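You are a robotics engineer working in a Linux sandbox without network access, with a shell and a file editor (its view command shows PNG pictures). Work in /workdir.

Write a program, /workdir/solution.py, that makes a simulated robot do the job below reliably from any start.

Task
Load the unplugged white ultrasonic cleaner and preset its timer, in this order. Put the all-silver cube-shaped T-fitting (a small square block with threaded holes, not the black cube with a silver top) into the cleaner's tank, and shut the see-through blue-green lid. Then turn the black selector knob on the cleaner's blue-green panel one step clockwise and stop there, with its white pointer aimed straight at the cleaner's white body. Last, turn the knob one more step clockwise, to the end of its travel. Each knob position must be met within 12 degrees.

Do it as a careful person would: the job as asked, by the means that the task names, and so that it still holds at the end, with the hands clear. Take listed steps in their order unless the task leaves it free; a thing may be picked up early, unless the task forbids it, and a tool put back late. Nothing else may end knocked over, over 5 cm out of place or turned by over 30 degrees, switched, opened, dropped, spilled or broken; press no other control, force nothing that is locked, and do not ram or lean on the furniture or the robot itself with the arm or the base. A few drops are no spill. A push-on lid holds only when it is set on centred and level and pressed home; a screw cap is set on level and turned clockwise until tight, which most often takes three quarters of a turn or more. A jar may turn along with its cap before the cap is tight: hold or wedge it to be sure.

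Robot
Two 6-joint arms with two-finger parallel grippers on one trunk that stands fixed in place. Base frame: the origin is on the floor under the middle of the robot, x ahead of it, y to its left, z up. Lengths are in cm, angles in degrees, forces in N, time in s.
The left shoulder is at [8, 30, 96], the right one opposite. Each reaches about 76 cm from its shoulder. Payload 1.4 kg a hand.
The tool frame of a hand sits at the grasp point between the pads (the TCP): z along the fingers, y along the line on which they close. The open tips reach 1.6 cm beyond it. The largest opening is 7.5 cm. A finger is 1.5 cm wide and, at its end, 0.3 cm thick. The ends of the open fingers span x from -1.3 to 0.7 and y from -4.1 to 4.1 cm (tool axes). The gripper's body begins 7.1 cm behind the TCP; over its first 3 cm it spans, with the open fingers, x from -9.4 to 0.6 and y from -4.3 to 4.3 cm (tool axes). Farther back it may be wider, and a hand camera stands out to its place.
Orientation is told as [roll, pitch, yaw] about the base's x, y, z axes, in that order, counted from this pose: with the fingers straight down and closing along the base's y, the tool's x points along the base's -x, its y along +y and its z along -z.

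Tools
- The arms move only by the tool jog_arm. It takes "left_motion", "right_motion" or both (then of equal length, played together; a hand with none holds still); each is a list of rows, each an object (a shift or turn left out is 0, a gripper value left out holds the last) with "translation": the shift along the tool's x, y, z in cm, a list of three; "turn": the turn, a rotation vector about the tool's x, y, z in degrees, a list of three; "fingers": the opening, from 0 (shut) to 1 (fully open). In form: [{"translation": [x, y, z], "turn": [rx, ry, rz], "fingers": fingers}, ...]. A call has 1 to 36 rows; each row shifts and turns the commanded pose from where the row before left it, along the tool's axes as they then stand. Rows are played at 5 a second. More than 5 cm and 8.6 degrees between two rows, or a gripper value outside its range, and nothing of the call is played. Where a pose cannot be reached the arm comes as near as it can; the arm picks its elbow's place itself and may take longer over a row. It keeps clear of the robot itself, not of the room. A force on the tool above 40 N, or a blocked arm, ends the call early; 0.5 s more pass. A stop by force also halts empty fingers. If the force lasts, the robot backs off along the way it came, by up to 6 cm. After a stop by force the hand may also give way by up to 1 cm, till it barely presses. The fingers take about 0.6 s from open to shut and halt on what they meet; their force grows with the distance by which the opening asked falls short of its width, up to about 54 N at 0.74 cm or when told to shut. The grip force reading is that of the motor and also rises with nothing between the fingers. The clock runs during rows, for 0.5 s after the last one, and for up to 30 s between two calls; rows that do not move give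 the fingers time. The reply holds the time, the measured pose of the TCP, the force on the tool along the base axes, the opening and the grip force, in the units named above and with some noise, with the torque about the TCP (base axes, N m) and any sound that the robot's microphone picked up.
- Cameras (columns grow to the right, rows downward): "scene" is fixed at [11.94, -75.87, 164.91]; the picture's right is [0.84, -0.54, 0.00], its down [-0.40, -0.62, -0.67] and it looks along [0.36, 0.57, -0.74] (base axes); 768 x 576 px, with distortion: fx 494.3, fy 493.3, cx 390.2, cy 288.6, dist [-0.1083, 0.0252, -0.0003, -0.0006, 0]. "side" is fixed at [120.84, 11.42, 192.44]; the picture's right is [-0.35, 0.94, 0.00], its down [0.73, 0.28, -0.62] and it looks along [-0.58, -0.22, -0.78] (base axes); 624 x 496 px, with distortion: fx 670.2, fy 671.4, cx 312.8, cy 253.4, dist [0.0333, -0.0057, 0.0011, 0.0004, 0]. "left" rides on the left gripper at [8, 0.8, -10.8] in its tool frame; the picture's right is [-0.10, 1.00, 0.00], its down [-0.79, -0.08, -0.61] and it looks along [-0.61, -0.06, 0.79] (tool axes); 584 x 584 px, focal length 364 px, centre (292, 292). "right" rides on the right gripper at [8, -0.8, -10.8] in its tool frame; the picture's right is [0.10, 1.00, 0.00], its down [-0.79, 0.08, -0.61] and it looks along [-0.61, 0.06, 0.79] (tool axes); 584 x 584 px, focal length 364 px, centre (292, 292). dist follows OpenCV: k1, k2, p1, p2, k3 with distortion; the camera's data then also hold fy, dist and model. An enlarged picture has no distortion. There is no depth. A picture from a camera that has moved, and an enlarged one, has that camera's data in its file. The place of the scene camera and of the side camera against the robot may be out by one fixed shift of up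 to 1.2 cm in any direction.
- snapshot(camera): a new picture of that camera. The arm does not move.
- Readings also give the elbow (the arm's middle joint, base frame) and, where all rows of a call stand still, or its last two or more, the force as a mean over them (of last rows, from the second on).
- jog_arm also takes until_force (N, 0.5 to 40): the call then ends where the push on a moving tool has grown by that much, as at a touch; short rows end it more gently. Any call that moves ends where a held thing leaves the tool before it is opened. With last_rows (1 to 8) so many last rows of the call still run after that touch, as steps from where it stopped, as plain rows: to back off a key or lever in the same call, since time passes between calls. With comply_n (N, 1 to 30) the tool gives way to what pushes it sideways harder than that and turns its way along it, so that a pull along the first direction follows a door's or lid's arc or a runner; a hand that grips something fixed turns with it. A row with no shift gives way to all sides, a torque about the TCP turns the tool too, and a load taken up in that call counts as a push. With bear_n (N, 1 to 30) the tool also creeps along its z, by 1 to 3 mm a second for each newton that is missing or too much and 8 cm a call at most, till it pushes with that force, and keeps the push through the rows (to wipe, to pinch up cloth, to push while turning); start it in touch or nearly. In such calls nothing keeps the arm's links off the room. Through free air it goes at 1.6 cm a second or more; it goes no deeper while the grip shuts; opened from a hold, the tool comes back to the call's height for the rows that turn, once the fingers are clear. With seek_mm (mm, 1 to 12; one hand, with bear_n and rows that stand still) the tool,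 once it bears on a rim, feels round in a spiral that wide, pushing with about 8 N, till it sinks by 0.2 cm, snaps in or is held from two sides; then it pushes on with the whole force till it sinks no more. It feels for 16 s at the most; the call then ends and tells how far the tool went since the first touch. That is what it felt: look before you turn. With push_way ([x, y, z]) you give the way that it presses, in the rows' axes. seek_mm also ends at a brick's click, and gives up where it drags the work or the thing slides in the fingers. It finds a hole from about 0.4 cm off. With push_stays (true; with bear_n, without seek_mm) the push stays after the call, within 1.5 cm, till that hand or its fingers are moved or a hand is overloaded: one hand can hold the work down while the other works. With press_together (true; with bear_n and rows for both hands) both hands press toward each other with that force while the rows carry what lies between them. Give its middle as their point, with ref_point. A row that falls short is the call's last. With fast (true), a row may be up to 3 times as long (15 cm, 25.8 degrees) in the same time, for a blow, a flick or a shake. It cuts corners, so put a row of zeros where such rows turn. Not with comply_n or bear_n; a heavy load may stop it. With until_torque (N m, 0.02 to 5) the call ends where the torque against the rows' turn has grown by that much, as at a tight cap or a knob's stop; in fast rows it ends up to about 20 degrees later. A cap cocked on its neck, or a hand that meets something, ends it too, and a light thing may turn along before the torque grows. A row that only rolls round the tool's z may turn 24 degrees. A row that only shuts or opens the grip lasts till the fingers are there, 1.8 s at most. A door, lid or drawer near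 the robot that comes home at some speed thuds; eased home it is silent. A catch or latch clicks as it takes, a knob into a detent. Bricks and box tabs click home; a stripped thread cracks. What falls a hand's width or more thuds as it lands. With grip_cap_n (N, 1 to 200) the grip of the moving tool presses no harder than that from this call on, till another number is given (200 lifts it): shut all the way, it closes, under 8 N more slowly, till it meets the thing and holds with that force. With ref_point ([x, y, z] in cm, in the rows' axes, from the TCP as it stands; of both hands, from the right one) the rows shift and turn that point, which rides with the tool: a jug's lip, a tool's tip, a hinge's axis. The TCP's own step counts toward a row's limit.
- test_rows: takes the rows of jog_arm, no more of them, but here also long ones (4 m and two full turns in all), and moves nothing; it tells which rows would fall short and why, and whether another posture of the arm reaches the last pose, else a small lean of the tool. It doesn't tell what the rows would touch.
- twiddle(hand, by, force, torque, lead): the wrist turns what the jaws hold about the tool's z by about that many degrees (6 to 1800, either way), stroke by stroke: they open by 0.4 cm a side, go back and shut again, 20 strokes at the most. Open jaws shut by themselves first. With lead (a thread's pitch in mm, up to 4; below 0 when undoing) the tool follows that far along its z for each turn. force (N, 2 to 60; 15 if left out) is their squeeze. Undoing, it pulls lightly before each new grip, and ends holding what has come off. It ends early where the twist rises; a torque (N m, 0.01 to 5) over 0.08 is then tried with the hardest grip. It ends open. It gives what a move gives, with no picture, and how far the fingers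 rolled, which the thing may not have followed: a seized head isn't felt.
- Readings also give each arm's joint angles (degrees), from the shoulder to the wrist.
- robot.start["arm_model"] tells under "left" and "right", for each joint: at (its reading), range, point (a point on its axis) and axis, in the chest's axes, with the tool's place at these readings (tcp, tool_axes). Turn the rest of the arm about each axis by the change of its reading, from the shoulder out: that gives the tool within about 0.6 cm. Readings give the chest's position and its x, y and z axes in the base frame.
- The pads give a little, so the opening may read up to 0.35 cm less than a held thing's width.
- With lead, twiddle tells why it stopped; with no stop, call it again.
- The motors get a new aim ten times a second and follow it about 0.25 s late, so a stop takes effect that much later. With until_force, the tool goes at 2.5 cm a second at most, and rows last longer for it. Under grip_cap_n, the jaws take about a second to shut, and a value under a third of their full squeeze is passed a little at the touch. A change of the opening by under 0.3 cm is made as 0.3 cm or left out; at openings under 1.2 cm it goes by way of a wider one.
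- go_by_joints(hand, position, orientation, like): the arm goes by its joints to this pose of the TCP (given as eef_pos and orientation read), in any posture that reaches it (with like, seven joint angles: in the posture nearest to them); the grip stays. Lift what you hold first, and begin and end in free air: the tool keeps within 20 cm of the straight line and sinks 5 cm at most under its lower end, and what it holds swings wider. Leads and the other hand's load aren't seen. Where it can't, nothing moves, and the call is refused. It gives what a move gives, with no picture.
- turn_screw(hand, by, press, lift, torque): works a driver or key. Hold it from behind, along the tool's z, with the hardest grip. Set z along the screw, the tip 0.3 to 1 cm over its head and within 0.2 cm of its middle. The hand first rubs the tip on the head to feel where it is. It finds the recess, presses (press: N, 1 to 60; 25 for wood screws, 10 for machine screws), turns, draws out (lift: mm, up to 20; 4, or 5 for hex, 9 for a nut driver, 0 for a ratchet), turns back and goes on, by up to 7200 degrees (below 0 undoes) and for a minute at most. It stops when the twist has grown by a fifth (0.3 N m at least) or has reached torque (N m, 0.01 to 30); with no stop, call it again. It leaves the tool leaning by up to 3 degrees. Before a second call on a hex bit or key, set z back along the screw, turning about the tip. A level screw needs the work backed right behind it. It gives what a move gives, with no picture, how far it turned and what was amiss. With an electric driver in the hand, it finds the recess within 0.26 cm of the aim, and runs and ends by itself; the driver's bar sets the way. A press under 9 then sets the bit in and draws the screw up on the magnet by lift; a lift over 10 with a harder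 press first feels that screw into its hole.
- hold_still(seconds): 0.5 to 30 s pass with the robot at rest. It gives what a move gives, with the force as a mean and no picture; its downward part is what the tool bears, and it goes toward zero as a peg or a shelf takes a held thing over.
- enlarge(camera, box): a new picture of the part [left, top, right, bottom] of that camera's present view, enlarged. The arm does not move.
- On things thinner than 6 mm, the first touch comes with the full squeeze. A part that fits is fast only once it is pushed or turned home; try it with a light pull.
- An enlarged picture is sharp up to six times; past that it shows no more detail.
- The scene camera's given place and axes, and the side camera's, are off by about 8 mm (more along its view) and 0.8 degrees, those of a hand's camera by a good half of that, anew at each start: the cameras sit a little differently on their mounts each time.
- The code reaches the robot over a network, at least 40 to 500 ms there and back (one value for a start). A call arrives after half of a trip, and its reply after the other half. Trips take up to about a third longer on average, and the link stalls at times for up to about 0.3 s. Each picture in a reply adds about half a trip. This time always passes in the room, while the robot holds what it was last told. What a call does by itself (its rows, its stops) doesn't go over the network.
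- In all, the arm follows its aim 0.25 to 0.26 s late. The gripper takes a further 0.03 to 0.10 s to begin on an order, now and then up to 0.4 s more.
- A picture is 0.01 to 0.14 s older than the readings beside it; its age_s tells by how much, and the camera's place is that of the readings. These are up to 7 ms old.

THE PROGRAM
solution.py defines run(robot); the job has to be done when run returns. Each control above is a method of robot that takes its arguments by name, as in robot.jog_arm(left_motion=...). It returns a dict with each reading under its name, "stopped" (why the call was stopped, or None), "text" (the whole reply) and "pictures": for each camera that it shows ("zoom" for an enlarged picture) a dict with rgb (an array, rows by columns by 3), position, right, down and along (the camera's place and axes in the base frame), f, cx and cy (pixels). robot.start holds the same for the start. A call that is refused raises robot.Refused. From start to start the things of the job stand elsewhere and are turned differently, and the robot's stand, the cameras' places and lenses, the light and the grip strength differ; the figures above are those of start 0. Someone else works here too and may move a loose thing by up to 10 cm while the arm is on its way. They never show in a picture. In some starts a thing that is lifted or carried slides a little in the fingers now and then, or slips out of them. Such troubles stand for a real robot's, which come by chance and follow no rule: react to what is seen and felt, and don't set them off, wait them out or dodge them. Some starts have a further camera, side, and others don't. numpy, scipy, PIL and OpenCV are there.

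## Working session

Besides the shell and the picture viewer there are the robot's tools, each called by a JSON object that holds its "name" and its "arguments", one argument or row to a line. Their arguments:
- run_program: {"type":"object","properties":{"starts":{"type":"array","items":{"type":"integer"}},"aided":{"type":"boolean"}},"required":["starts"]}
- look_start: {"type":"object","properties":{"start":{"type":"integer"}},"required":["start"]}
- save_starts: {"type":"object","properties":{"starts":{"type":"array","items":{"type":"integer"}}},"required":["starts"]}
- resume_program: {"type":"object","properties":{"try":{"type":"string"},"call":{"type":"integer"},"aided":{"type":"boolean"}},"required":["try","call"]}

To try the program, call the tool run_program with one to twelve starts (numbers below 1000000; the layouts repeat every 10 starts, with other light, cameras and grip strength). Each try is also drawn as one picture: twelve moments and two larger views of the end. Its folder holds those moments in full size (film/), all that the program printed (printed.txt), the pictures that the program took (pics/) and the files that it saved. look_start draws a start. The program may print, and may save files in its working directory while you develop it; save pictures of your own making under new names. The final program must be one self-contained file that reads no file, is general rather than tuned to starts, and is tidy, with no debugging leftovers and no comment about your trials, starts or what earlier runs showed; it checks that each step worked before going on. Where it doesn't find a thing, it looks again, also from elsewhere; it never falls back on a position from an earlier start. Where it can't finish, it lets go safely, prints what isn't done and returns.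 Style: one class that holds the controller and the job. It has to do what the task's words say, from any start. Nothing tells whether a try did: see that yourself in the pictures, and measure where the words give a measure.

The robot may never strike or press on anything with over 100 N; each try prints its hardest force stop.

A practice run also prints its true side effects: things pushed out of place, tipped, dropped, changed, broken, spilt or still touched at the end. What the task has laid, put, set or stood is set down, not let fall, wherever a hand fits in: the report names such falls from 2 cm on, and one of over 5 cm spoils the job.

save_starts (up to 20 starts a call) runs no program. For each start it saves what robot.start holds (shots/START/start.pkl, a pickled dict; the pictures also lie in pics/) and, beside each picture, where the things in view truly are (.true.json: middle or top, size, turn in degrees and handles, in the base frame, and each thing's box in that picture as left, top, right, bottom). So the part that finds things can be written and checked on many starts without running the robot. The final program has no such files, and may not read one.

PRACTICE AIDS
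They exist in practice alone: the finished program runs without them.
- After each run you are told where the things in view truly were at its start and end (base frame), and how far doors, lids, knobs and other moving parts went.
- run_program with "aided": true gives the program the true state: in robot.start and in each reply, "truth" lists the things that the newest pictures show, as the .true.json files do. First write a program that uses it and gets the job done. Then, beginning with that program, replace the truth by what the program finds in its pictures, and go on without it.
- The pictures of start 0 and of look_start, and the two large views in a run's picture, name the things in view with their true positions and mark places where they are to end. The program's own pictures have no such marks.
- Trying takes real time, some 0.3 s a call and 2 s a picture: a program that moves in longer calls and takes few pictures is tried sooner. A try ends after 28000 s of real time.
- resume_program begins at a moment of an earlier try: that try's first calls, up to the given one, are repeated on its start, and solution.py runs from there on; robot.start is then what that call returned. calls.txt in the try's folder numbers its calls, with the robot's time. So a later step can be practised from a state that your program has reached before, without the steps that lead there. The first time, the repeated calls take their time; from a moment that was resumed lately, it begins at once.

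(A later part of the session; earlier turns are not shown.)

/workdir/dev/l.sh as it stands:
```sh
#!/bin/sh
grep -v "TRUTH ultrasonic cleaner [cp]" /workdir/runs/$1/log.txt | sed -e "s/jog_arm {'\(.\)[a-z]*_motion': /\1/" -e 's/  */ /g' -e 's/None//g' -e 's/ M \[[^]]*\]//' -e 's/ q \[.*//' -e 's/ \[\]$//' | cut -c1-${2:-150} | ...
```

{"name": "run_program", "arguments": {
  "starts": [10,11,13,14,15,16,17,18,19],
  "aided": true
}}

```text
start 10: the program ran to its end; ended at 62 s after 43 calls; force stops 0; side effects: none; picture: runs/010_start10/film.png
truly, at the start (base frame, cm): tee fitting middle [64.2, -38.0, 77.0], turned -127.0 degrees; ultrasonic cleaner middle [57.7, -6.8, 81.4], turned -41.0 degrees; cleaner lid middle [65.0, 1.4, 93.7], turned to 105.0 degrees (shut 0.0, open 105.0); cleaner timer dial middle [50.3, -9.3, 81.9], turned to -50.0 degrees (shut -50.0, open 50.0); zip bag middle [37.3, -52.3, 76.4], turned -135.0 degrees; zip bag middle [39.5, -50.8, 76.5], turned -135.0 degrees; zip bag middle [43.5, -49.4, 76.6], turned -135.0 degrees; zip bag middle [40.7, -46.6, 76.6], turned -136.0 degrees; zip bag middle [42.2, -50.5, 77.0], turned -139.0 degrees; zip bag middle [45.3, -44.7, 76.4], turned -135.0 degrees; foil pouch middle [49.0, -66.0, 76.9], turned -136.0 degrees; fitting collar middle [51.2, -50.7, 77.6], turned 175.0 degrees; wide compression fitting middle [51.2, -50.7, 77.1], turned 175.0 degrees; foil pouch middle [52.6, -59.3, 77.0], turned -135.0 degrees; fitting collar middle [52.7, -48.4, 77.6], turned 30.0 degrees; fitting collar middle [46.7, -38.6, 77.6], turned -135.0 degrees
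truly, at the end (base frame, cm): tee fitting middle [60.4, -4.4, 82.0], turned -131.0 degrees; ultrasonic cleaner middle [57.7, -6.8, 81.4], turned -41.0 degrees; cleaner lid middle [65.0, 1.4, 93.7], turned to 105.0 degrees (shut 0.0, open 105.0); cleaner timer dial middle [50.3, -9.3, 81.9], turned to -50.0 degrees (shut -50.0, open 50.0); cleaner start button middle [54.6, -13.2, 81.1], slid to -0.0 (shut 0.0, open 0.2); ultrasonic cleaner cord middle [68.8, 13.5, 77.1]; elbow fitting swivel middle [68.0, -19.1, 76.9], turned to -0.0 degrees (shut 0.0, open 360.0); elbow fitting swivel middle [66.6, -20.5, 76.9], turned to -0.0 degrees (shut 0.0, open 360.0); poly bag middle [75.1, -14.0, 76.9], turned -135.0 degrees; poly bag middle [70.8, -16.8, 77.0], turned -135.0 degrees; elbow fitting swivel middle [65.3, -22.1, 76.9], turned to -0.0 degrees (shut 0.0, open 360.0); elbow fitting middle [69.0, -20.3, 76.9], turned -135.0 degrees; elbow fitting middle [67.6, -21.6, 76.9], turned -135.0 degrees; elbow fitting middle [66.3, -23.2, 76.9], turned -133.0 degrees; extender fitting middle [60.8, -26.0, 77.0], turned -133.0 degrees; extender fitting middle [59.4, -27.1, 77.0], turned -108.0 degrees
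truly, parts that move: cleaner lid turns from 0 (shut) to 105 (open) degrees: 105 at the start, 105 to 105 on the way, 105 at the end; cleaner timer dial turns from -50 (shut) to 50 (open) degrees: -50 at the start, -50 to -50 on the way, -50 at the end; cleaner start button slides from 0 (shut) to 2 (open) mm: -0 at the start, -0 to -0 on the way, -0 at the end; elbow fitting swivel turns from 0 (shut) to 360 (open) degrees: -0 at the start, -0 to -0 on the way, -0 at the end; elbow fitting swivel turns from 0 (shut) to 360 (open) degrees: -0 at the start, -0 to -0 on the way, -0 at the end; elbow fitting swivel turns from 0 (shut) to 360 (open) degrees: -0 at the start, -0 to -0 on the way, -0 at the end; angled fitting swivel turns from 0 (shut) to 360 (open) degrees: 0 at the start, 0 to 0 on the way, 0 at the end; angled fitting swivel turns from 0 (shut) to 360 (open) degrees: 0 at the start, 0 to 0 on the way, 0 at the end
Traceback (most recent call last):
  File "solution.py", line 1090, in run
    try: _run(spy)
         ~~~~^^^^^
  File "solution.py", line 1039, in run
    CleanerJob(robot).run()
    ~~~~~~~~~~~~~~~~~~~~~^^
  File "solution.py", line 1029, in run
    if not self.attempt(step):
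           ~~~~~~~~~~~~^^^^^^
  File "solution.py", line 1015, in attempt
    step()
    ~~~~^^
  File "solution.py", line 925, in shut_lid
    hand = best_of(map(self.plan_lid, HANDS), "the lid").hand
           ~~~~~~~^^^^^^^^^^^^^^^^^^^^^^^^^^^^^^^^^^^^^^
  File "solution.py", line 507, in best_of
    plan = max(plans, key=lambda plan: plan.score)
  File "solution.py", line 836, in plan_lid
    score, room, index = self.choose(hand, poses, cost, LID_GAP, lids, 0.6, 1.0 * (lids <= 60))
                         ~~~~~~~~~~~^^^^^^^^^^^^^^^^^^^^^^^^^^^^^^^^^^^^^^^^^^^^^^^^^^^^^^^^^^^
  File "solution.py", line 685, in choose
    room[room < least] = -np.inf
         ^^^^^^^^^^^^
ValueError: operands could not be broadcast together with shapes (142,) (12,)

start 11: the program ran to its end; ended at 62 s after 42 calls; force stops 0; side effects: none; picture: runs/010_start11/film.png
truly, at the start (base frame, cm): tee fitting middle [60.7, -34.5, 77.0], turned -127.0 degrees; ultrasonic cleaner middle [55.6, 5.5, 81.4], turned 18.0 degrees; cleaner lid middle [52.2, 15.9, 93.7], turned to 105.0 degrees (shut 0.0, open 105.0); cleaner timer dial middle [53.9, -2.3, 81.9], turned to -50.0 degrees (shut -50.0, open 50.0); zip bag middle [33.8, -48.7, 76.4], turned -135.0 degrees; zip bag middle [35.9, -47.3, 76.5], turned -135.0 degrees; zip bag middle [40.0, -45.9, 76.6], turned -135.0 degrees; zip bag middle [38.7, -47.0, 77.0], turned -139.0 degrees; zip bag middle [37.1, -43.0, 76.6], turned -136.0 degrees; zip bag middle [41.8, -41.2, 76.4], turned -135.0 degrees; foil pouch middle [45.5, -62.5, 76.9], turned -136.0 degrees; fitting collar middle [47.7, -47.1, 77.6], turned 175.0 degrees; wide compression fitting middle [47.7, -47.1, 77.1], turned 175.0 degrees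; foil pouch middle [49.1, -55.8, 77.0], turned -135.0 degrees; fitting collar middle [49.2, -44.9, 77.6], turned 30.0 degrees; wide compression fitting middle [49.2, -44.9, 77.1], turned 30.0 degrees
truly, at the end (base frame, cm): tee fitting middle [52.8, 6.9, 82.0], turned -162.0 degrees; ultrasonic cleaner middle [55.6, 5.5, 81.4], turned 18.0 degrees; cleaner lid middle [52.2, 15.9, 93.7], turned to 105.0 degrees (shut 0.0, open 105.0); cleaner timer dial middle [53.9, -2.3, 81.9], turned to -50.0 degrees (shut -50.0, open 50.0); cleaner start button middle [59.4, -0.5, 81.1], slid to -0.0 (shut 0.0, open 0.2); poly bag middle [71.6, -10.5, 76.9], turned -135.0 degrees; elbow fitting swivel middle [64.5, -15.6, 76.9], turned to -0.0 degrees (shut 0.0, open 360.0); poly bag middle [67.3, -13.2, 77.0], turned -135.0 degrees; elbow fitting swivel middle [63.1, -16.9, 76.9], turned to -0.0 degrees (shut 0.0, open 360.0); ultrasonic cleaner cord middle [61.6, 20.1, 77.2]; elbow fitting swivel middle [61.8, -18.5, 76.9], turned to -0.0 degrees (shut 0.0, open 360.0); elbow fitting middle [65.5, -16.7, 76.9], turned -135.0 degrees; elbow fitting middle [64.0, -18.1, 76.9], turned -135.0 degrees; elbow fitting middle [62.8, -19.7, 76.9], turned -133.0 degrees; extender fitting middle [57.2, -22.5, 77.0], turned -133.0 degrees; elbow fitting swivel middle [67.3, -18.1, 76.9], turned to -0.0 degrees (shut 0.0, open 360.0)
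truly, parts that move: cleaner lid turns from 0 (shut) to 105 (open) degrees: 105 at the start, 105 to 105 on the way, 105 at the end; cleaner timer dial turns from -50 (shut) to 50 (open) degrees: -50 at the start, -50 to -50 on the way, -50 at the end; cleaner start button slides from 0 (shut) to 2 (open) mm: -0 at the start, -0 to -0 on the way, -0 at the end; elbow fitting swivel turns from 0 (shut) to 360 (open) degrees: -0 at the start, -0 to -0 on the way, -0 at the end; elbow fitting swivel turns from 0 (shut) to 360 (open) degrees: -0 at the start, -0 to -0 on the way, -0 at the end; elbow fitting swivel turns from 0 (shut) to 360 (open) degrees: -0 at the start, -0 to -0 on the way, -0 at the end; elbow fitting swivel turns from 0 (shut) to 360 (open) degrees: -0 at the start, -0 to -0 on the way, -0 at the end; offset fitting swivel turns from 0 (shut) to 360 (open) degrees: 0 at the start, 0 to 0 on the way, 0 at the end
Traceback (most recent call last):
  File "solution.py", line 1090, in run
    try: _run(spy)
         ~~~~^^^^^
  File "solution.py", line 1039, in run
    CleanerJob(robot).run()
    ~~~~~~~~~~~~~~~~~~~~~^^
  File "solution.py", line 1029, in run
    if not self.attempt(step):
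           ~~~~~~~~~~~~^^^^^^
  File "solution.py", line 1015, in attempt
    step()
    ~~~~^^
  File "solution.py", line 925, in shut_lid
    hand = best_of(map(self.plan_lid, HANDS), "the lid").hand
           ~~~~~~~^^^^^^^^^^^^^^^^^^^^^^^^^^^^^^^^^^^^^^
  File "solution.py", line 507, in best_of
    plan = max(plans, key=lambda plan: plan.score)
  File "solution.py", line 836, in plan_lid
    score, room, index = self.choose(hand, poses, cost, LID_GAP, lids, 0.6, 1.0 * (lids <= 60))
                         ~~~~~~~~~~~^^^^^^^^^^^^^^^^^^^^^^^^^^^^^^^^^^^^^^^^^^^^^^^^^^^^^^^^^^^
  File "solution.py", line 685, in choose
    room[room < least] = -np.inf
         ^^^^^^^^^^^^
ValueError: operands could not be broadcast together with shapes (81,) (12,)

start 13: the program ran to its end; ended at 205 s after 135 calls; force stops 1, the hardest at 40 N; side effects: tee block is still touched; picture: runs/010_start13/film.png
truly, at the start (base frame, cm): tee fitting middle [64.2, -31.0, 77.0], turned -127.0 degrees; ultrasonic cleaner middle [59.4, 8.0, 81.5], turned -180.0 degrees; cleaner lid middle [59.4, -3.0, 93.7], turned to 105.0 degrees (shut 0.0, open 105.0); cleaner timer dial middle [63.4, 14.8, 82.0], turned to -50.0 degrees (shut -50.0, open 50.0); fitting collar middle [46.7, -31.6, 77.6], turned -135.0 degrees; barbed fitting middle [46.7, -31.6, 77.1], turned -135.0 degrees; fitting collar middle [48.1, -29.0, 77.4], turned -63.0 degrees; hose fitting middle [48.1, -29.0, 76.9], turned -63.0 degrees; fitting collar middle [49.8, -30.8, 77.4], turned -35.0 degrees; zip bag middle [45.3, -37.7, 76.4], turned -135.0 degrees; zip bag middle [40.7, -39.5, 76.6], turned -136.0 degrees; fitting collar middle [50.0, -27.0, 77.4], turned -61.0 degrees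; hose fitting middle [49.8, -30.8, 76.9], turned -35.0 degrees; hose fitting middle [50.0, -27.0, 76.9], turned -61.0 degrees; zip bag middle [42.2, -43.5, 77.0], turned -139.0 degrees; fitting collar middle [51.6, -28.7, 77.4], turned -33.0 degrees
truly, at the end (base frame, cm): tee fitting middle [35.5, 37.3, 107.2], turned -165.0 degrees; ultrasonic cleaner middle [59.3, 7.7, 81.5], turned -177.0 degrees; cleaner lid middle [59.4, 5.6, 87.3], turned to -0.0 degrees (shut 0.0, open 105.0); cleaner timer dial middle [63.0, 14.7, 82.0], turned to -50.0 degrees (shut -50.0, open 50.0); zip bag middle [40.7, -39.5, 76.6], turned -136.0 degrees; zip bag middle [42.2, -43.5, 77.0], turned -139.0 degrees; zip bag middle [39.5, -43.7, 76.5], turned -135.0 degrees; zip bag middle [43.5, -42.3, 76.6], turned -135.0 degrees; zip bag middle [37.3, -45.2, 76.4], turned -135.0 degrees; zip bag middle [45.3, -37.7, 76.4], turned -135.0 degrees; fitting collar middle [46.7, -31.6, 77.6], turned -135.0 degrees; barbed fitting middle [46.7, -31.6, 77.1], turned -135.0 degrees; fitting collar middle [48.1, -29.0, 77.4], turned -63.0 degrees; fitting collar middle [49.8, -30.8, 77.4], turned -35.0 degrees; fitting collar middle [51.2, -43.6, 77.6], turned 175.0 degrees; hose fitting middle [48.1, -29.0, 76.9], turned -63.0 degrees
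truly, parts that move: cleaner lid turns from 0 (shut) to 105 (open) degrees: 105 at the start, -0 to 105 on the way, -0 at the end; cleaner timer dial turns from -50 (shut) to 50 (open) degrees: -50 at the start, -50 to -50 on the way, -50 at the end; cleaner start button slides from 0 (shut) to 2 (open) mm: -0 at the start, -0 to -0 on the way, -0 at the end; elbow fitting swivel turns from 0 (shut) to 360 (open) degrees: -0 at the start, -0 to -0 on the way, -0 at the end; elbow fitting swivel turns from 0 (shut) to 360 (open) degrees: -0 at the start, -0 to -0 on the way, -0 at the end; elbow fitting swivel turns from 0 (shut) to 360 (open) degrees: -0 at the start, -0 to -0 on the way, -0 at the end; angled fitting swivel turns from 0 (shut) to 360 (open) degrees: 0 at the start, 0 to 0 on the way, 0 at the end; angled fitting swivel turns from 0 (shut) to 360 (open) degrees: 0 at the start, 0 to 0 on the way, 0 at the end
Mishap: the right arm was stopped (stopped in row 2 (right hand): the arm was blocked (forearm on something outside); the commanded pose is now the measured one).
Mishap: the right arm was stopped (stopped in row 5 (right hand): the force on the tool passed its limit at 40 N (the readings are from after the stop); the commanded pose is now the measured one).
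Mishap: the left hand is held up short of its goal.
Mishap: the left hand is held up short of its goal.
Mishap: the left hand is held up short of its goal.
Mishap: the left hand is held up short of its goal.
Mishap: the left hand is held up short of its goal.
Not done: putting the fitting into the tank, shutting the lid, turning the knob one step, turning the knob to its end

start 14: the program ran to its end; ended at 202 s after 146 calls; force stops 0; side effects: black compression tipped; black compression was pushed out of place; picture: runs/010_start14/film.png
truly, at the start (base frame, cm): tee fitting middle [64.2, -31.0, 77.0], turned -127.0 degrees; ultrasonic cleaner middle [48.0, 4.5, 81.4], turned -136.0 degrees; cleaner lid middle [55.6, -3.4, 93.7], turned to 105.0 degrees (shut 0.0, open 105.0); cleaner timer dial middle [46.1, 12.1, 81.9], turned to -50.0 degrees (shut -50.0, open 50.0); fitting collar middle [46.7, -31.6, 77.6], turned -135.0 degrees; barbed fitting middle [46.7, -31.6, 77.1], turned -135.0 degrees; fitting collar middle [48.1, -29.0, 77.4], turned -63.0 degrees; hose fitting middle [48.1, -29.0, 76.9], turned -63.0 degrees; zip bag middle [45.3, -37.7, 76.4], turned -135.0 degrees; zip bag middle [40.7, -39.5, 76.6], turned -136.0 degrees; fitting collar middle [49.8, -30.8, 77.4], turned -35.0 degrees; fitting collar middle [50.0, -27.0, 77.4], turned -61.0 degrees; hose fitting middle [49.8, -30.8, 76.9], turned -35.0 degrees; zip bag middle [42.2, -43.5, 77.0], turned -139.0 degrees; hose fitting middle [50.0, -27.0, 76.9], turned -61.0 degrees; fitting collar middle [51.6, -28.7, 77.4], turned -33.0 degrees
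truly, at the end (base frame, cm): tee fitting middle [66.1, -34.8, 77.0], turned 171.0 degrees; ultrasonic cleaner middle [48.0, 4.5, 81.4], turned -136.0 degrees; cleaner lid middle [55.6, -3.4, 93.7], turned to 105.0 degrees (shut 0.0, open 105.0); cleaner timer dial middle [46.1, 12.1, 81.9], turned to -50.0 degrees (shut -50.0, open 50.0); zip bag middle [40.7, -39.5, 76.6], turned -136.0 degrees; zip bag middle [39.5, -43.7, 76.5], turned -135.0 degrees; zip bag middle [42.2, -43.5, 77.0], turned -139.0 degrees; zip bag middle [37.3, -45.2, 76.4], turned -135.0 degrees; zip bag middle [43.5, -42.3, 76.6], turned -135.0 degrees; zip bag middle [45.3, -37.7, 76.4], turned -135.0 degrees; fitting collar middle [46.7, -31.6, 77.6], turned -135.0 degrees; barbed fitting middle [46.7, -31.6, 77.1], turned -135.0 degrees; fitting collar middle [48.1, -29.0, 77.4], turned -63.0 degrees; fitting collar middle [49.8, -30.8, 77.4], turned -35.0 degrees; hose fitting middle [48.1, -29.0, 76.9], turned -63.0 degrees; fitting collar middle [51.2, -43.6, 77.6], turned 175.0 degrees
truly, parts that move: cleaner lid turns from 0 (shut) to 105 (open) degrees: 105 at the start, 105 to 105 on the way, 105 at the end; cleaner timer dial turns from -50 (shut) to 50 (open) degrees: -50 at the start, -50 to -50 on the way, -50 at the end; cleaner start button slides from 0 (shut) to 2 (open) mm: -0 at the start, -0 to -0 on the way, -0 at the end; elbow fitting swivel turns from 0 (shut) to 360 (open) degrees: -0 at the start, -0 to -0 on the way, -0 at the end; elbow fitting swivel turns from 0 (shut) to 360 (open) degrees: -0 at the start, -0 to -0 on the way, -0 at the end; angled fitting swivel turns from 0 (shut) to 360 (open) degrees: 0 at the start, 0 to 0 on the way, 0 at the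 end; angled fitting swivel turns from 0 (shut) to 360 (open) degrees: 0 at the start, 0 to 0 on the way, 0 at the end; angled fitting swivel turns from 0 (shut) to 360 (open) degrees: 0 at the start, 0 to 0 on the way, 0 at the end
Mishap: the fingers missed the fitting.
Mishap: the right hand is held up short of its goal.
Mishap: the fingers missed the fitting.
Mishap: the fingers missed the fitting.
Mishap: the fingers missed the fitting.
Mishap: the fingers missed the fitting.
Mishap: the fingers missed the fitting.
Not done: putting the fitting into the tank, shutting the lid, turning the knob one step, turning the knob to its end

start 15: the program ran to its end; ended at 115 s after 83 calls; force stops 0; side effects: tee block is still touched; picture: runs/010_start15/film.png
truly, at the start (base frame, cm): tee fitting middle [60.7, -34.5, 77.0], turned -127.0 degrees; ultrasonic cleaner middle [45.3, -3.6, 81.4], turned -133.0 degrees; cleaner lid middle [53.4, -11.0, 93.7], turned to 105.0 degrees (shut 0.0, open 105.0); cleaner timer dial middle [43.1, 4.0, 81.9], turned to -50.0 degrees (shut -50.0, open 50.0); zip bag middle [33.8, -48.7, 76.4], turned -135.0 degrees; zip bag middle [35.9, -47.3, 76.5], turned -135.0 degrees; zip bag middle [40.0, -45.9, 76.6], turned -135.0 degrees; zip bag middle [37.1, -43.0, 76.6], turned -136.0 degrees; zip bag middle [38.7, -47.0, 77.0], turned -139.0 degrees; foil pouch middle [45.5, -62.5, 76.9], turned -136.0 degrees; zip bag middle [41.8, -41.2, 76.4], turned -135.0 degrees; foil pouch middle [49.1, -55.8, 77.0], turned -135.0 degrees; fitting collar middle [47.7, -47.1, 77.6], turned 175.0 degrees; wide compression fitting middle [47.7, -47.1, 77.1], turned 175.0 degrees; foil pouch middle [51.0,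 -63.1, 77.0], turned -136.0 degrees; foil pouch middle [54.3, -55.0, 78.1], turned -134.0 degrees
truly, at the end (base frame, cm): tee fitting middle [35.5, -37.4, 106.1], turned 164.0 degrees; ultrasonic cleaner middle [45.3, -3.6, 81.4], turned -133.0 degrees; cleaner lid middle [46.9, -5.0, 87.3], turned to -0.0 degrees (shut 0.0, open 105.0); cleaner timer dial middle [43.1, 4.0, 81.9], turned to -50.0 degrees (shut -50.0, open 50.0); fitting collar middle [43.1, -35.1, 77.6], turned -135.0 degrees; zip bag middle [37.1, -43.0, 76.6], turned -136.0 degrees; zip bag middle [38.7, -47.0, 77.0], turned -139.0 degrees; barbed fitting middle [43.1, -35.1, 77.1], turned -135.0 degrees; zip bag middle [41.8, -41.2, 76.4], turned -135.0 degrees; fitting collar middle [44.6, -32.5, 77.4], turned -63.0 degrees; fitting collar middle [46.2, -34.3, 77.4], turned -35.0 degrees; zip bag middle [35.9, -47.3, 76.5], turned -135.0 degrees; zip bag middle [40.0, -45.9, 76.6], turned -135.0 degrees; hose fitting middle [44.6, -32.5, 76.9], turned -63.0 degrees; hose fitting middle [46.2, -34.3, 76.9], turned -35.0 degrees; fitting collar middle [46.5, -30.5, 77.4], turned -61.0 degrees
truly, parts that move: cleaner lid turns from 0 (shut) to 105 (open) degrees: 105 at the start, -0 to 105 on the way, -0 at the end; cleaner timer dial turns from -50 (shut) to 50 (open) degrees: -50 at the start, -50 to -50 on the way, -50 at the end; cleaner start button slides from 0 (shut) to 2 (open) mm: -0 at the start, -0 to -0 on the way, -0 at the end; elbow fitting swivel turns from 0 (shut) to 360 (open) degrees: -0 at the start, -0 to -0 on the way, -0 at the end; angled fitting swivel turns from 0 (shut) to 360 (open) degrees: 0 at the start, 0 to 0 on the way, 0 at the end; offset fitting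 swivel turns from 0 (shut) to 360 (open) degrees: 0 at the start, 0 to 0 on the way, 0 at the end; angled fitting swivel turns from 0 (shut) to 360 (open) degrees: 0 at the start, 0 to 0 on the way, 0 at the end; snake elbow fitting swivel turns from 0 (shut) to 360 (open) degrees: -0 at the start, -0 to -0 on the way, 0 at the end
Mishap: moved.
Mishap: the cleaner is not seen where it stood.
Mishap: the cleaner was not found.
Mishap: the cleaner is not seen where it stood.
Mishap: the cleaner was not found.
Mishap: the cleaner was not found.
Mishap: the cleaner was not found.
Not done: putting the fitting into the tank, shutting the lid, turning the knob one step, turning the knob to its end

start 16: the program ran to its end; ended at 150 s after 88 calls; force stops 0; side effects: none; picture: runs/010_start16/film.png
truly, at the start (base frame, cm): tee fitting middle [64.2, -31.0, 77.0], turned -127.0 degrees; ultrasonic cleaner middle [59.5, 13.8, 81.4], turned -34.0 degrees; cleaner lid middle [65.7, 22.9, 93.7], turned to 105.0 degrees (shut 0.0, open 105.0); cleaner timer dial middle [52.4, 10.4, 81.9], turned to -50.0 degrees (shut -50.0, open 50.0); fitting collar middle [46.7, -31.6, 77.6], turned -135.0 degrees; barbed fitting middle [46.7, -31.6, 77.1], turned -135.0 degrees; fitting collar middle [48.1, -29.0, 77.4], turned -63.0 degrees; hose fitting middle [48.1, -29.0, 76.9], turned -63.0 degrees; zip bag middle [45.3, -37.7, 76.4], turned -135.0 degrees; fitting collar middle [49.8, -30.8, 77.4], turned -35.0 degrees; zip bag middle [40.7, -39.5, 76.6], turned -136.0 degrees; fitting collar middle [50.0, -27.0, 77.4], turned -61.0 degrees; hose fitting middle [49.8, -30.8, 76.9], turned -35.0 degrees; zip bag middle [42.2, -43.5, 77.0],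 turned -139.0 degrees; hose fitting middle [50.0, -27.0, 76.9], turned -61.0 degrees; fitting collar middle [51.6, -28.7, 77.4], turned -33.0 degrees
truly, at the end (base frame, cm): tee fitting middle [61.9, 16.4, 82.0], turned -134.0 degrees; ultrasonic cleaner middle [59.5, 13.8, 81.4], turned -34.0 degrees; cleaner lid middle [65.7, 22.9, 93.7], turned to 105.0 degrees (shut 0.0, open 105.0); cleaner timer dial middle [52.4, 10.4, 81.9], turned to -50.0 degrees (shut -50.0, open 50.0); cleaner start button middle [57.2, 7.1, 81.1], slid to -0.0 (shut 0.0, open 0.2); ultrasonic cleaner cord middle [71.1, 29.0, 77.2]; ultrasonic cleaner plug middle [81.3, 20.5, 78.1], turned -135.0 degrees; poly bag middle [75.1, -7.0, 76.9], turned -135.0 degrees; zip bag middle [40.7, -39.5, 76.6], turned -136.0 degrees; zip bag middle [42.2, -43.5, 77.0], turned -139.0 degrees; zip bag middle [39.5, -43.7, 76.5], turned -135.0 degrees; poly bag middle [70.8, -9.7, 77.0], turned -135.0 degrees; zip bag middle [43.5, -42.3, 76.6], turned -135.0 degrees; zip bag middle [37.3, -45.2, 76.4], turned -135.0 degrees; zip bag middle [45.3, -37.7, 76.4], turned -135.0 degrees; elbow fitting swivel middle [68.0, -12.1, 76.9], turned to -0.0 degrees (shut 0.0, open 360.0)
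truly, parts that move: cleaner lid turns from 0 (shut) to 105 (open) degrees: 105 at the start, 105 to 105 on the way, 105 at the end; cleaner timer dial turns from -50 (shut) to 50 (open) degrees: -50 at the start, -50 to -50 on the way, -50 at the end; cleaner start button slides from 0 (shut) to 2 (open) mm: -0 at the start, -0 to -0 on the way, -0 at the end; elbow fitting swivel turns from 0 (shut) to 360 (open) degrees: -0 at the start, -0 to -0 on the way, -0 at the end; elbow fitting swivel turns from 0 (shut) to 360 (open) degrees: -0 at the start, -0 to -0 on the way, -0 at the end; elbow fitting swivel turns from 0 (shut) to 360 (open) degrees: -0 at the start, -0 to -0 on the way, -0 at the end; elbow fitting swivel turns from 0 (shut) to 360 (open) degrees: -0 at the start, -0 to -0 on the way, -0 at the end; angled fitting swivel turns from 0 (shut) to 360 (open) degrees: 0 at the start, 0 to 0 on the way, 0 at the end
Mishap: the fingers missed the fitting.
Traceback (most recent call last):
  File "solution.py", line 1090, in run
    try: _run(spy)
         ~~~~^^^^^
  File "solution.py", line 1039, in run
    CleanerJob(robot).run()
    ~~~~~~~~~~~~~~~~~~~~~^^
  File "solution.py", line 1029, in run
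    if not self.attempt(step):
           ~~~~~~~~~~~~^^^^^^
  File "solution.py", line 1015, in attempt
    step()
    ~~~~^^
  File "solution.py", line 925, in shut_lid
    hand = best_of(map(self.plan_lid, HANDS), "the lid").hand
           ~~~~~~~^^^^^^^^^^^^^^^^^^^^^^^^^^^^^^^^^^^^^^
  File "solution.py", line 507, in best_of
    plan = max(plans, key=lambda plan: plan.score)
  File "solution.py", line 836, in plan_lid
    score, room, index = self.choose(hand, poses, cost, LID_GAP, lids, 0.6, 1.0 * (lids <= 60))
                         ~~~~~~~~~~~^^^^^^^^^^^^^^^^^^^^^^^^^^^^^^^^^^^^^^^^^^^^^^^^^^^^^^^^^^^
  File "solution.py", line 685, in choose
    room[room < least] = -np.inf
         ^^^^^^^^^^^^
ValueError: operands could not be broadcast together with shapes (138,) (12,)

start 17: the program ran to its end; ended at 117 s after 83 calls; force stops 0; side effects: tee block is still touched; picture: runs/010_start17/film.png
truly, at the start (base frame, cm): tee fitting middle [60.7, -34.5, 77.0], turned -127.0 degrees; ultrasonic cleaner middle [53.2, -1.1, 81.4], turned -111.0 degrees; cleaner lid middle [63.4, -5.1, 93.7], turned to 105.0 degrees (shut 0.0, open 105.0); cleaner timer dial middle [48.3, 5.1, 81.9], turned to -50.0 degrees (shut -50.0, open 50.0); zip bag middle [33.8, -48.7, 76.4], turned -135.0 degrees; zip bag middle [35.9, -47.3, 76.5], turned -135.0 degrees; zip bag middle [40.0, -45.9, 76.6], turned -135.0 degrees; zip bag middle [38.7, -47.0, 77.0], turned -139.0 degrees; zip bag middle [37.1, -43.0, 76.6], turned -136.0 degrees; foil pouch middle [45.5, -62.5, 76.9], turned -136.0 degrees; zip bag middle [41.8, -41.2, 76.4], turned -135.0 degrees; foil pouch middle [49.1, -55.8, 77.0], turned -135.0 degrees; fitting collar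 middle [47.7, -47.1, 77.6], turned 175.0 degrees; wide compression fitting middle [47.7, -47.1, 77.1], turned 175.0 degrees; fitting collar middle [49.2, -44.9, 77.6], turned 30.0 degrees; foil pouch middle [51.0, -63.1, 77.0], turned -136.0 degrees
truly, at the end (base frame, cm): tee fitting middle [35.3, -37.4, 106.7], turned 166.0 degrees; ultrasonic cleaner middle [55.1, 0.5, 81.4], turned -99.0 degrees; cleaner lid middle [57.2, 0.2, 87.3], turned to -0.0 degrees (shut 0.0, open 105.0); cleaner timer dial middle [49.0, 5.6, 81.9], turned to -50.0 degrees (shut -50.0, open 50.0); fitting collar middle [43.1, -35.1, 77.6], turned -135.0 degrees; zip bag middle [37.1, -43.0, 76.6], turned -136.0 degrees; zip bag middle [38.7, -47.0, 77.0], turned -139.0 degrees; barbed fitting middle [43.1, -35.1, 77.1], turned -135.0 degrees; zip bag middle [41.8, -41.2, 76.4], turned -135.0 degrees; fitting collar middle [44.6, -32.5, 77.4], turned -63.0 degrees; zip bag middle [35.9, -47.3, 76.5], turned -135.0 degrees; fitting collar middle [46.2, -34.3, 77.4], turned -35.0 degrees; zip bag middle [40.0, -45.9, 76.6], turned -135.0 degrees; hose fitting middle [44.6, -32.5, 76.9], turned -63.0 degrees; hose fitting middle [46.2, -34.3, 76.9], turned -35.0 degrees; fitting collar middle [46.5, -30.5, 77.4], turned -61.0 degrees
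truly, parts that move: cleaner lid turns from 0 (shut) to 105 (open) degrees: 105 at the start, -0 to 105 on the way, -0 at the end; cleaner timer dial turns from -50 (shut) to 50 (open) degrees: -50 at the start, -50 to -50 on the way, -50 at the end; cleaner start button slides from 0 (shut) to 2 (open) mm: -0 at the start, -0 to -0 on the way, -0 at the end; elbow fitting swivel turns from 0 (shut) to 360 (open) degrees: -0 at the start, -0 to -0 on the way, -0 at the end; elbow fitting swivel turns from 0 (shut) to 360 (open) degrees: -0 at the start, -0 to -0 on the way, -0 at the end; elbow fitting swivel turns from 0 (shut) to 360 (open) degrees: -0 at the start, -0 to -0 on the way, -0 at the end; angled fitting swivel turns from 0 (shut) to 360 (open) degrees: 0 at the start, 0 to 0 on the way, 0 at the end; offset fitting swivel turns from 0 (shut) to 360 (open) degrees: 0 at the start, 0 to 0 on the way, 0 at the end
Mishap: the right arm was stopped (stopped in row 4 (right hand): the held thing left the tool; the commanded pose is now the measured one).
Mishap: the cleaner is not seen where it stood.
Mishap: the cleaner was not found.
Mishap: the cleaner was not found.
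Mishap: the cleaner was not found.
Mishap: the cleaner was not found.
Mishap: the cleaner was not found.
Not done: putting the fitting into the tank, shutting the lid, turning the knob one step, turning the knob to its end

start 18: the program ran to its end; ended at 123 s after 72 calls; force stops 0; side effects: none; picture: runs/010_start18/film.png
truly, at the start (base frame, cm): tee fitting middle [67.8, -27.4, 77.0], turned -127.0 degrees; ultrasonic cleaner middle [59.4, 10.9, 81.4], turned -49.0 degrees; cleaner lid middle [67.7, 18.1, 93.7], turned to 105.0 degrees (shut 0.0, open 105.0); cleaner timer dial middle [51.7, 9.4, 81.9], turned to -50.0 degrees (shut -50.0, open 50.0); zip bag middle [44.2, -36.0, 76.6], turned -136.0 degrees; zip bag middle [45.8, -39.9, 77.0], turned -139.0 degrees; zip bag middle [43.0, -40.2, 76.5], turned -135.0 degrees; zip bag middle [48.9, -34.1, 76.4], turned -135.0 degrees; fitting collar middle [50.2, -28.0, 77.6], turned -135.0 degrees; barbed fitting middle [50.2, -28.0, 77.1], turned -135.0 degrees; zip bag middle [47.1, -38.8, 76.6], turned -135.0 degrees; fitting collar middle [51.6, -25.5, 77.4], turned -63.0 degrees; zip bag middle [40.9, -41.6, 76.4], turned -135.0 degrees; hose fitting middle [51.6, -25.5, 76.9], turned -63.0 degrees; fitting collar middle [53.3, -27.2, 77.4], turned -35.0 degrees; hose fitting middle [53.3, -27.2, 76.9], turned -35.0 degrees
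truly, at the end (base frame, cm): tee fitting middle [63.1, 13.6, 82.0], turned -38.0 degrees; ultrasonic cleaner middle [59.4, 10.9, 81.4], turned -49.0 degrees; cleaner lid middle [67.7, 18.1, 93.7], turned to 105.0 degrees (shut 0.0, open 105.0); cleaner timer dial middle [51.7, 9.4, 81.9], turned to -50.0 degrees (shut -50.0, open 50.0); cleaner start button middle [55.4, 5.0, 81.1], slid to -0.0 (shut 0.0, open 0.2); ultrasonic cleaner cord middle [72.8, 28.1, 77.2]; poly bag middle [78.7, -3.4, 76.9], turned -135.0 degrees; elbow fitting swivel middle [71.6, -8.5, 76.9], turned to -0.0 degrees (shut 0.0, open 360.0); poly bag middle [74.4, -6.2, 77.0], turned -135.0 degrees; elbow fitting swivel middle [70.1, -9.9, 76.9], turned to -0.0 degrees (shut 0.0, open 360.0); elbow fitting swivel middle [68.9, -11.5, 76.9], turned to -0.0 degrees (shut 0.0, open 360.0); elbow fitting middle [72.5, -9.7, 76.9], turned -135.0 degrees; elbow fitting middle [71.1, -11.0, 76.9], turned -135.0 degrees; zip bag middle [43.0, -40.2, 76.5], turned -135.0 degrees; zip bag middle [44.2, -36.0, 76.6], turned -136.0 degrees; elbow fitting middle [69.9, -12.6, 76.9], turned -133.0 degrees
truly, parts that move: cleaner lid turns from 0 (shut) to 105 (open) degrees: 105 at the start, 105 to 105 on the way, 105 at the end; cleaner timer dial turns from -50 (shut) to 50 (open) degrees: -50 at the start, -50 to -50 on the way, -50 at the end; cleaner start button slides from 0 (shut) to 2 (open) mm: -0 at the start, -0 to -0 on the way, -0 at the end; elbow fitting swivel turns from 0 (shut) to 360 (open) degrees: -0 at the start, -0 to -0 on the way, -0 at the end; elbow fitting swivel turns from 0 (shut) to 360 (open) degrees: -0 at the start, -0 to -0 on the way, -0 at the end; elbow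 fitting swivel turns from 0 (shut) to 360 (open) degrees: -0 at the start, -0 to -0 on the way, -0 at the end; angled fitting swivel turns from 0 (shut) to 360 (open) degrees: 0 at the start, 0 to 0 on the way, 0 at the end; angled fitting swivel turns from 0 (shut) to 360 (open) degrees: 0 at the start, 0 to 0 on the way, 0 at the end
Traceback (most recent call last):
  File "solution.py", line 1090, in run
    try: _run(spy)
         ~~~~^^^^^
  File "solution.py", line 1039, in run
    CleanerJob(robot).run()
    ~~~~~~~~~~~~~~~~~~~~~^^
  File "solution.py", line 1029, in run
    if not self.attempt(step):
           ~~~~~~~~~~~~^^^^^^
  File "solution.py", line 1015, in attempt
    step()
    ~~~~^^
  File "solution.py", line 925, in shut_lid
    hand = best_of(map(self.plan_lid, HANDS), "the lid").hand
           ~~~~~~~^^^^^^^^^^^^^^^^^^^^^^^^^^^^^^^^^^^^^^
  File "solution.py", line 507, in best_of
    plan = max(plans, key=lambda plan: plan.score)
  File "solution.py", line 836, in plan_lid
    score, room, index = self.choose(hand, poses, cost, LID_GAP, lids, 0.6, 1.0 * (lids <= 60))
                         ~~~~~~~~~~~^^^^^^^^^^^^^^^^^^^^^^^^^^^^^^^^^^^^^^^^^^^^^^^^^^^^^^^^^^^
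  File "solution.py", line 685, in choose
    room[room < least] = -np.inf
         ^^^^^^^^^^^^
ValueError: operands could not be broadcast together with shapes (137,) (12,)

start 19: the program ran to its end; ended at 143 s after 112 calls; force stops 0; side effects: tee block is still touched; picture: runs/010_start19/film.png
truly, at the start (base frame, cm): tee fitting middle [60.7, -34.5, 77.0], turned -127.0 degrees; ultrasonic cleaner middle [50.6, 1.9, 81.4], turned -118.0 degrees; cleaner lid middle [60.3, -3.3, 93.7], turned to 105.0 degrees (shut 0.0, open 105.0); cleaner timer dial middle [46.5, 8.6, 81.9], turned to -50.0 degrees (shut -50.0, open 50.0); zip bag middle [33.8, -48.7, 76.4], turned -135.0 degrees; zip bag middle [35.9, -47.3, 76.5], turned -135.0 degrees; zip bag middle [40.0, -45.9, 76.6], turned -135.0 degrees; zip bag middle [38.7, -47.0, 77.0], turned -139.0 degrees; zip bag middle [37.1, -43.0, 76.6], turned -136.0 degrees; foil pouch middle [45.5, -62.5, 76.9], turned -136.0 degrees; zip bag middle [41.8, -41.2, 76.4], turned -135.0 degrees; fitting collar middle [47.7, -47.1, 77.6], turned 175.0 degrees; foil pouch middle [49.1, -55.8, 77.0], turned -135.0 degrees; wide compression fitting middle [47.7, -47.1, 77.1], turned 175.0 degrees; fitting collar middle [49.2, -44.9, 77.6], turned 30.0 degrees; foil pouch middle [51.0, -63.1, 77.0], turned -136.0 degrees
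truly, at the end (base frame, cm): tee fitting middle [35.7, -38.2, 106.2], turned 166.0 degrees; ultrasonic cleaner middle [50.6, 1.9, 81.4], turned -118.0 degrees; cleaner lid middle [52.5, 0.9, 87.3], turned to -0.0 degrees (shut 0.0, open 105.0); cleaner timer dial middle [46.5, 8.6, 81.9], turned to -50.0 degrees (shut -50.0, open 50.0); zip bag middle [37.1, -43.0, 76.6], turned -136.0 degrees; fitting collar middle [43.1, -35.1, 77.6], turned -135.0 degrees; zip bag middle [38.7, -47.0, 77.0], turned -139.0 degrees; barbed fitting middle [43.1, -35.1, 77.1], turned -135.0 degrees; zip bag middle [41.8, -41.2, 76.4], turned -135.0 degrees; zip bag middle [35.9, -47.3, 76.5], turned -135.0 degrees; fitting collar middle [44.6, -32.5, 77.4], turned -63.0 degrees; zip bag middle [40.0, -45.9, 76.6], turned -135.0 degrees; fitting collar middle [46.2, -34.3, 77.4], turned -35.0 degrees; hose fitting middle [44.6, -32.5, 76.9], turned -63.0 degrees; zip bag middle [33.8, -48.7, 76.4], turned -135.0 degrees; hose fitting middle [46.2, -34.3, 76.9], turned -35.0 degrees
truly, parts that move: cleaner lid turns from 0 (shut) to 105 (open) degrees: 105 at the start, -0 to 105 on the way, -0 at the end; cleaner timer dial turns from -50 (shut) to 50 (open) degrees: -50 at the start, -50 to -50 on the way, -50 at the end; cleaner start button slides from 0 (shut) to 2 (open) mm: -0 at the start, -0 to -0 on the way, -0 at the end; elbow fitting swivel turns from 0 (shut) to 360 (open) degrees: -0 at the start, -0 to -0 on the way, -0 at the end; elbow fitting swivel turns from 0 (shut) to 360 (open) degrees: -0 at the start, -0 to -0 on the way, -0 at the end; elbow fitting swivel turns from 0 (shut) to 360 (open) degrees: -0 at the start, -0 to -0 on the way, -0 at the end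; angled fitting swivel turns from 0 (shut) to 360 (open) degrees: 0 at the start, 0 to 0 on the way, 0 at the end; angled fitting swivel turns from 0 (shut) to 360 (open) degrees: 0 at the start, 0 to 0 on the way, 0 at the end
Mishap: moved.
Mishap: the right hand is held up short of its goal.
Mishap: the right hand is held up short of its goal.
Mishap: the right hand is held up short of its goal.
Mishap: the right hand is held up short of its goal.
Mishap: the right hand is held up short of its goal.
Mishap: the right hand is held up short of its goal.
Not done: putting the fitting into the tank, shutting the lid, turning the knob one step, turning the knob to its end
```

```bash
cd /workdir; for s in 13 15 17 19; do echo == $s; grep -v "TRUTH ultrasonic cleaner [cp]" runs/010_start$s/log.txt | grep -v -e enlarge -e snapshot -e keep | sed 's/  */ /g' | awk '/TRUTH cleaner lid/{n++} {a[NR]=$0} n==2&&!d{d=1; for(i=NR-6;i<=NR;i++) print a[i]}' | cut -c1-200; done; for s in 14 16; do echo == $s; dev/l.sh 010_start$s | grep -B9 -m1 MISHAP; done; for s in 15 19 17; do echo == $s;  dev/l.sh 010_start$s 120| grep -B7 -m1 MISHAP; done
```

```text
== 13
 TRUTH tee fitting [[64.2, -31.2, 80.0], -125.0, 1, None]
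 lag right [-0.19 -1.32 -0.4 0.22 -0.02 0.07] step [ 0. -0.38 -2.1 2.48 0. 0. ] q [-6.39 66.18 39.9 51.32 27.78 57.97]
 travel right 0.0 [[ -6.33 59.59 40.76 51.8 28.55 54.37] [ 31.55 34.8 82.02 48.31 -34.48 -73.63] [ 31.55 42.8 82.02 48.31 -34.48 -73.63]]
#32 jog_arm {'right_motion': 19} 51.9 [48.75, -11.04, 85.13] F [0.4, 0.3, 3.9] M [0.04, 0.07, -0.02] gap 2.32 54.5 None ['the right forearm leant on something, up to 6 N']
 TRUTH tee fitting [[49.5, -12.0, 84.0], 137.0, 3, None]
 TRUTH ultrasonic cleaner [[59.4, 8.0, 81.4], -180.0, 0, None]
 TRUTH cleaner lid [[59.4, -2.9, 93.7], None, None, 104.7]
== 15
 TRUTH tee fitting [[62.5, -36.1, 80.0], -128.0, 3, None]
 lag right [-0.33 -0.62 -0.65 0.04 -0.11 0.01] step [ 0. -0.35 -2.17 2.51 0. 0. ] q [-12.13 66.48 39.85 53.74 31.29 57.91]
 plan_tank right 1.18 1.38 [90. 35. 0.] 0.0 1.5
 travel right 0.0 [[-11.71 59.25 40.94 54.95 30.5 59.22] [ 37.33 36.32 59.55 69.59 -34.46 -78.55] [ 37.33 44.32 59.55 69.59 -34.46 -78.55]]
#44 jog_arm {'right_motion': 19} 60.6 [47.79, -5.12, 92.03] F [5.7, 5.1, 1.7] M [-0.04, 0.11, 0.04] gap 2.27 55.4 None ['heard: thud']
 TRUTH tee fitting [[47.6, -5.5, 90.6], 136.0, 3, None]
 TRUTH cleaner lid [[46.9, -5.0, 87.3], None, None, -0.0]
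== 17
 lag right [ 0.03 -0.49 -0.59 0.33 -0.02 0.11] step [ 0. -0.29 -2.27 2.56 0. 0. ] q [-11.47 66.81 38.71 55.43 31.68 67.01]
 plan_tank right 1.03 1.36 [90. 35. 7.5] 0.0 1.5
 travel right 0.0 [[-11.67 59.54 39.49 55.74 30.73 64.92] [ 32.4 46.42 42.67 55.46 -23.76 -50.73] [ 32.4 54.42 42.67 55.46 -23.76 -50.73]]
#53 jog_arm {'right_motion': 19} 72.4 [55.57, -6.11, 92.36] F [8.1, -1.3, 4.1] M [-0.1, 0.12, 0.04] gap 1.94 57.9 None ['heard: thud']
 TRUTH tee fitting [[55.7, -6.8, 91.0], 157.0, 88, None]
 TRUTH ultrasonic cleaner [[55.3, 1.7, 82.8], -99.0, 11, None]
 TRUTH cleaner lid [[57.6, 2.5, 88.6], None, None, -0.0]
== 19
 TRUTH tee fitting [[61.8, -36.6, 78.0], -128.0, 5, None]
 lag right [-0.01 -0.89 -1.68 1.01 -0.42 -0.04] step [ 0. -0.39 -1.95 2.51 -0.08 -0. ] q [-12.31 65.41 43.82 52.91 27.98 55.96]
 plan_tank right 1.08 1.36 [90. 35. 7.5] 0.0 1.5
 travel right 0.0 [[-12.02 58.46 45.58 52.1 29.72 58.55] [ 37.87 57.26 36.99 63.22 -28.45 -61.9 ] [ 37.87 57.26 36.99 63.22 -28.45 -61.9 ]]
#46 jog_arm {'right_motion': 17} 60.6 [53.52, 0.96, 91.65] F [4.9, 5.7, 0.4] M [-0.07, 0.04, 0.05] gap 2.28 58.8 None ['heard: thud']
 TRUTH tee fitting [[54.2, 0.5, 89.5], 155.0, 10, None]
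 TRUTH cleaner lid [[52.5, 0.9, 87.3], None, None, -0.0]
== 14
 TRUTH tee fitting [[65.5, -33.7, 77.0], -128.0, 0, ]
 settle 0.55 [ 0.72 0.15 0.72 -0.62 0.15 0.61] [0. 0. 0. 0. 0. 0.]
#27 r4} 43.6 [62.19, -31.59, 78.46] F [-2.1, 0.0, 1.9] gap 4.2 0.0 
 settle 0.2 [ 0.18 -0.02 0.11 0.07 -0.02 0.15] [-0.13 0.7 0.13 -0.3 0.21 -0.07]
#28 r2} 44.8 [62.31, -31.63, 77.55] F [5.2, -0.3, 0.9] gap 4.2 0.0 
 settle 0 [ 0.29 0.07 0.18 -0.14 0.14 0.3 ] [-0.2 0.69 0.47 -0.65 0.22 -0.13]
#29 r2} 45.9 [62.25, -31.64, 77.32] F [0.7, -0.7, 3.1] gap 4.2 0.6 
 settle 0 [ 0.07 0.04 0.02 -0.14 0.21 0.01] [-0.26 0.8 0.7 -0.81 0.22 -0.2 ]
#30 r2, 'grip_cap_n': 200} 47.5 [61.87, -31.34, 77.25] F [3.6, -0.9, 3.1] gap 0.0 40.1 
 MISHAP the fingers missed the fitting
== 16
#26 r3} 43.7 [65.15, -31.97, 82.7] F [2.4, -0.5, 1.7] gap 4.19 0.0 
 TRUTH tee fitting [[65.4, -33.8, 77.0], -125.0, 0, ]
 settle 0.55 [ 0.48 0.24 0.64 -0.64 0.05 0.5 ] [0. 0. 0. 0. 0. 0.]
#27 r3} 45.2 [65.03, -31.95, 80.3] F [-7.8, 1.4, 1.6] gap 4.19 0.1 
 settle 0.2 [ 0.1 0.01 0.13 0.11 -0.11 0.12] [-0.02 0.53 0.18 -0.27 0.24 -0.13]
#28 r2} 46.5 [65.11, -31.93, 79.32] F [-2.7, 1.1, 0.9] gap 4.19 0.2 
 settle 0 [ 0.08 0.03 0.07 0.03 -0.06 0.17] [-0.03 0.46 0.64 -0.76 0.26 -0.25]
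#29 r2, 'grip_cap_n': 200} 48.2 [65.07, -31.85, 78.86] F [10.1, -2.1, -1.0] gap 0.0 38.1 
 TRUTH tee fitting [[65.3, -33.8, 77.0], -123.0, 0, ]
 MISHAP the fingers missed the fitting
== 15
 keep 8 whole right {}
 keep 9 tee right {}
 plan_pick right 0.98 4.28 [180. 25. 0.] [0. 3.]
#23 r2} 35.3 [60.03, -29.78, 89.07] F [1.3, 1.5, 0.8] gap 4.19 0.1 
#24 r8} 37.9 [61.25, -34.81, 83.91] F [9.1, -2.2, 0.5] gap 4.19 0.0 
 TRUTH tee fitting [[63.2, -36.2, 77.0], -128.0, 0, ]
 keep 10 near right {}
 MISHAP moved
== 19
 keep 8 whole right {}
 keep 9 tee right {}
 plan_pick right 0.98 4.28 [180. 25. 0.] [0. 3.]
#23 r2} 33.3 [58.09, -28.93, 86.64] F [-6.5, -1.1, -0.9] gap 4.2 0.1 
#24 r10} 36.1 [60.53, -35.46, 83.6] F [-14.4, 2.5, -1.1] gap 4.2 0.0 
 TRUTH tee fitting [[63.0, -36.4, 77.0], -129.0, 0, ]
 keep 10 near right {}
 MISHAP moved
== 17
#31 r2, 'grip_cap_n': 200} 43.0 [60.81, -34.68, 78.1] F [-4.4, 1.2, 0.0] gap 2.3 57.9 
 TRUTH tee fitting [[60.6, -34.4, 77.1], -127.0, 0, ]
#32 r6} 44.9 [60.47, -34.62, 81.77] F [-0.2, -0.5, -1.6] gap 2.3 58.2 
 TRUTH tee fitting [[60.2, -34.4, 80.6], -127.0, 2, ]
 plan_tank right 1.03 1.36 [90. 35. 7.5] 0.0 1.5
#33 r15} 47.1 [61.61, -33.79, 88.33] F [-2.1, 1.3, -0.8] gap 0.0 43.6 stopped in row 4 (right hand): the held thing left
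 TRUTH tee fitting [[63.3, -36.2, 77.2], -123.0, 90, ]
 MISHAP the right arm was stopped (stopped in row 4 (right hand): the held thing left the tool; the commanded pose is no
```

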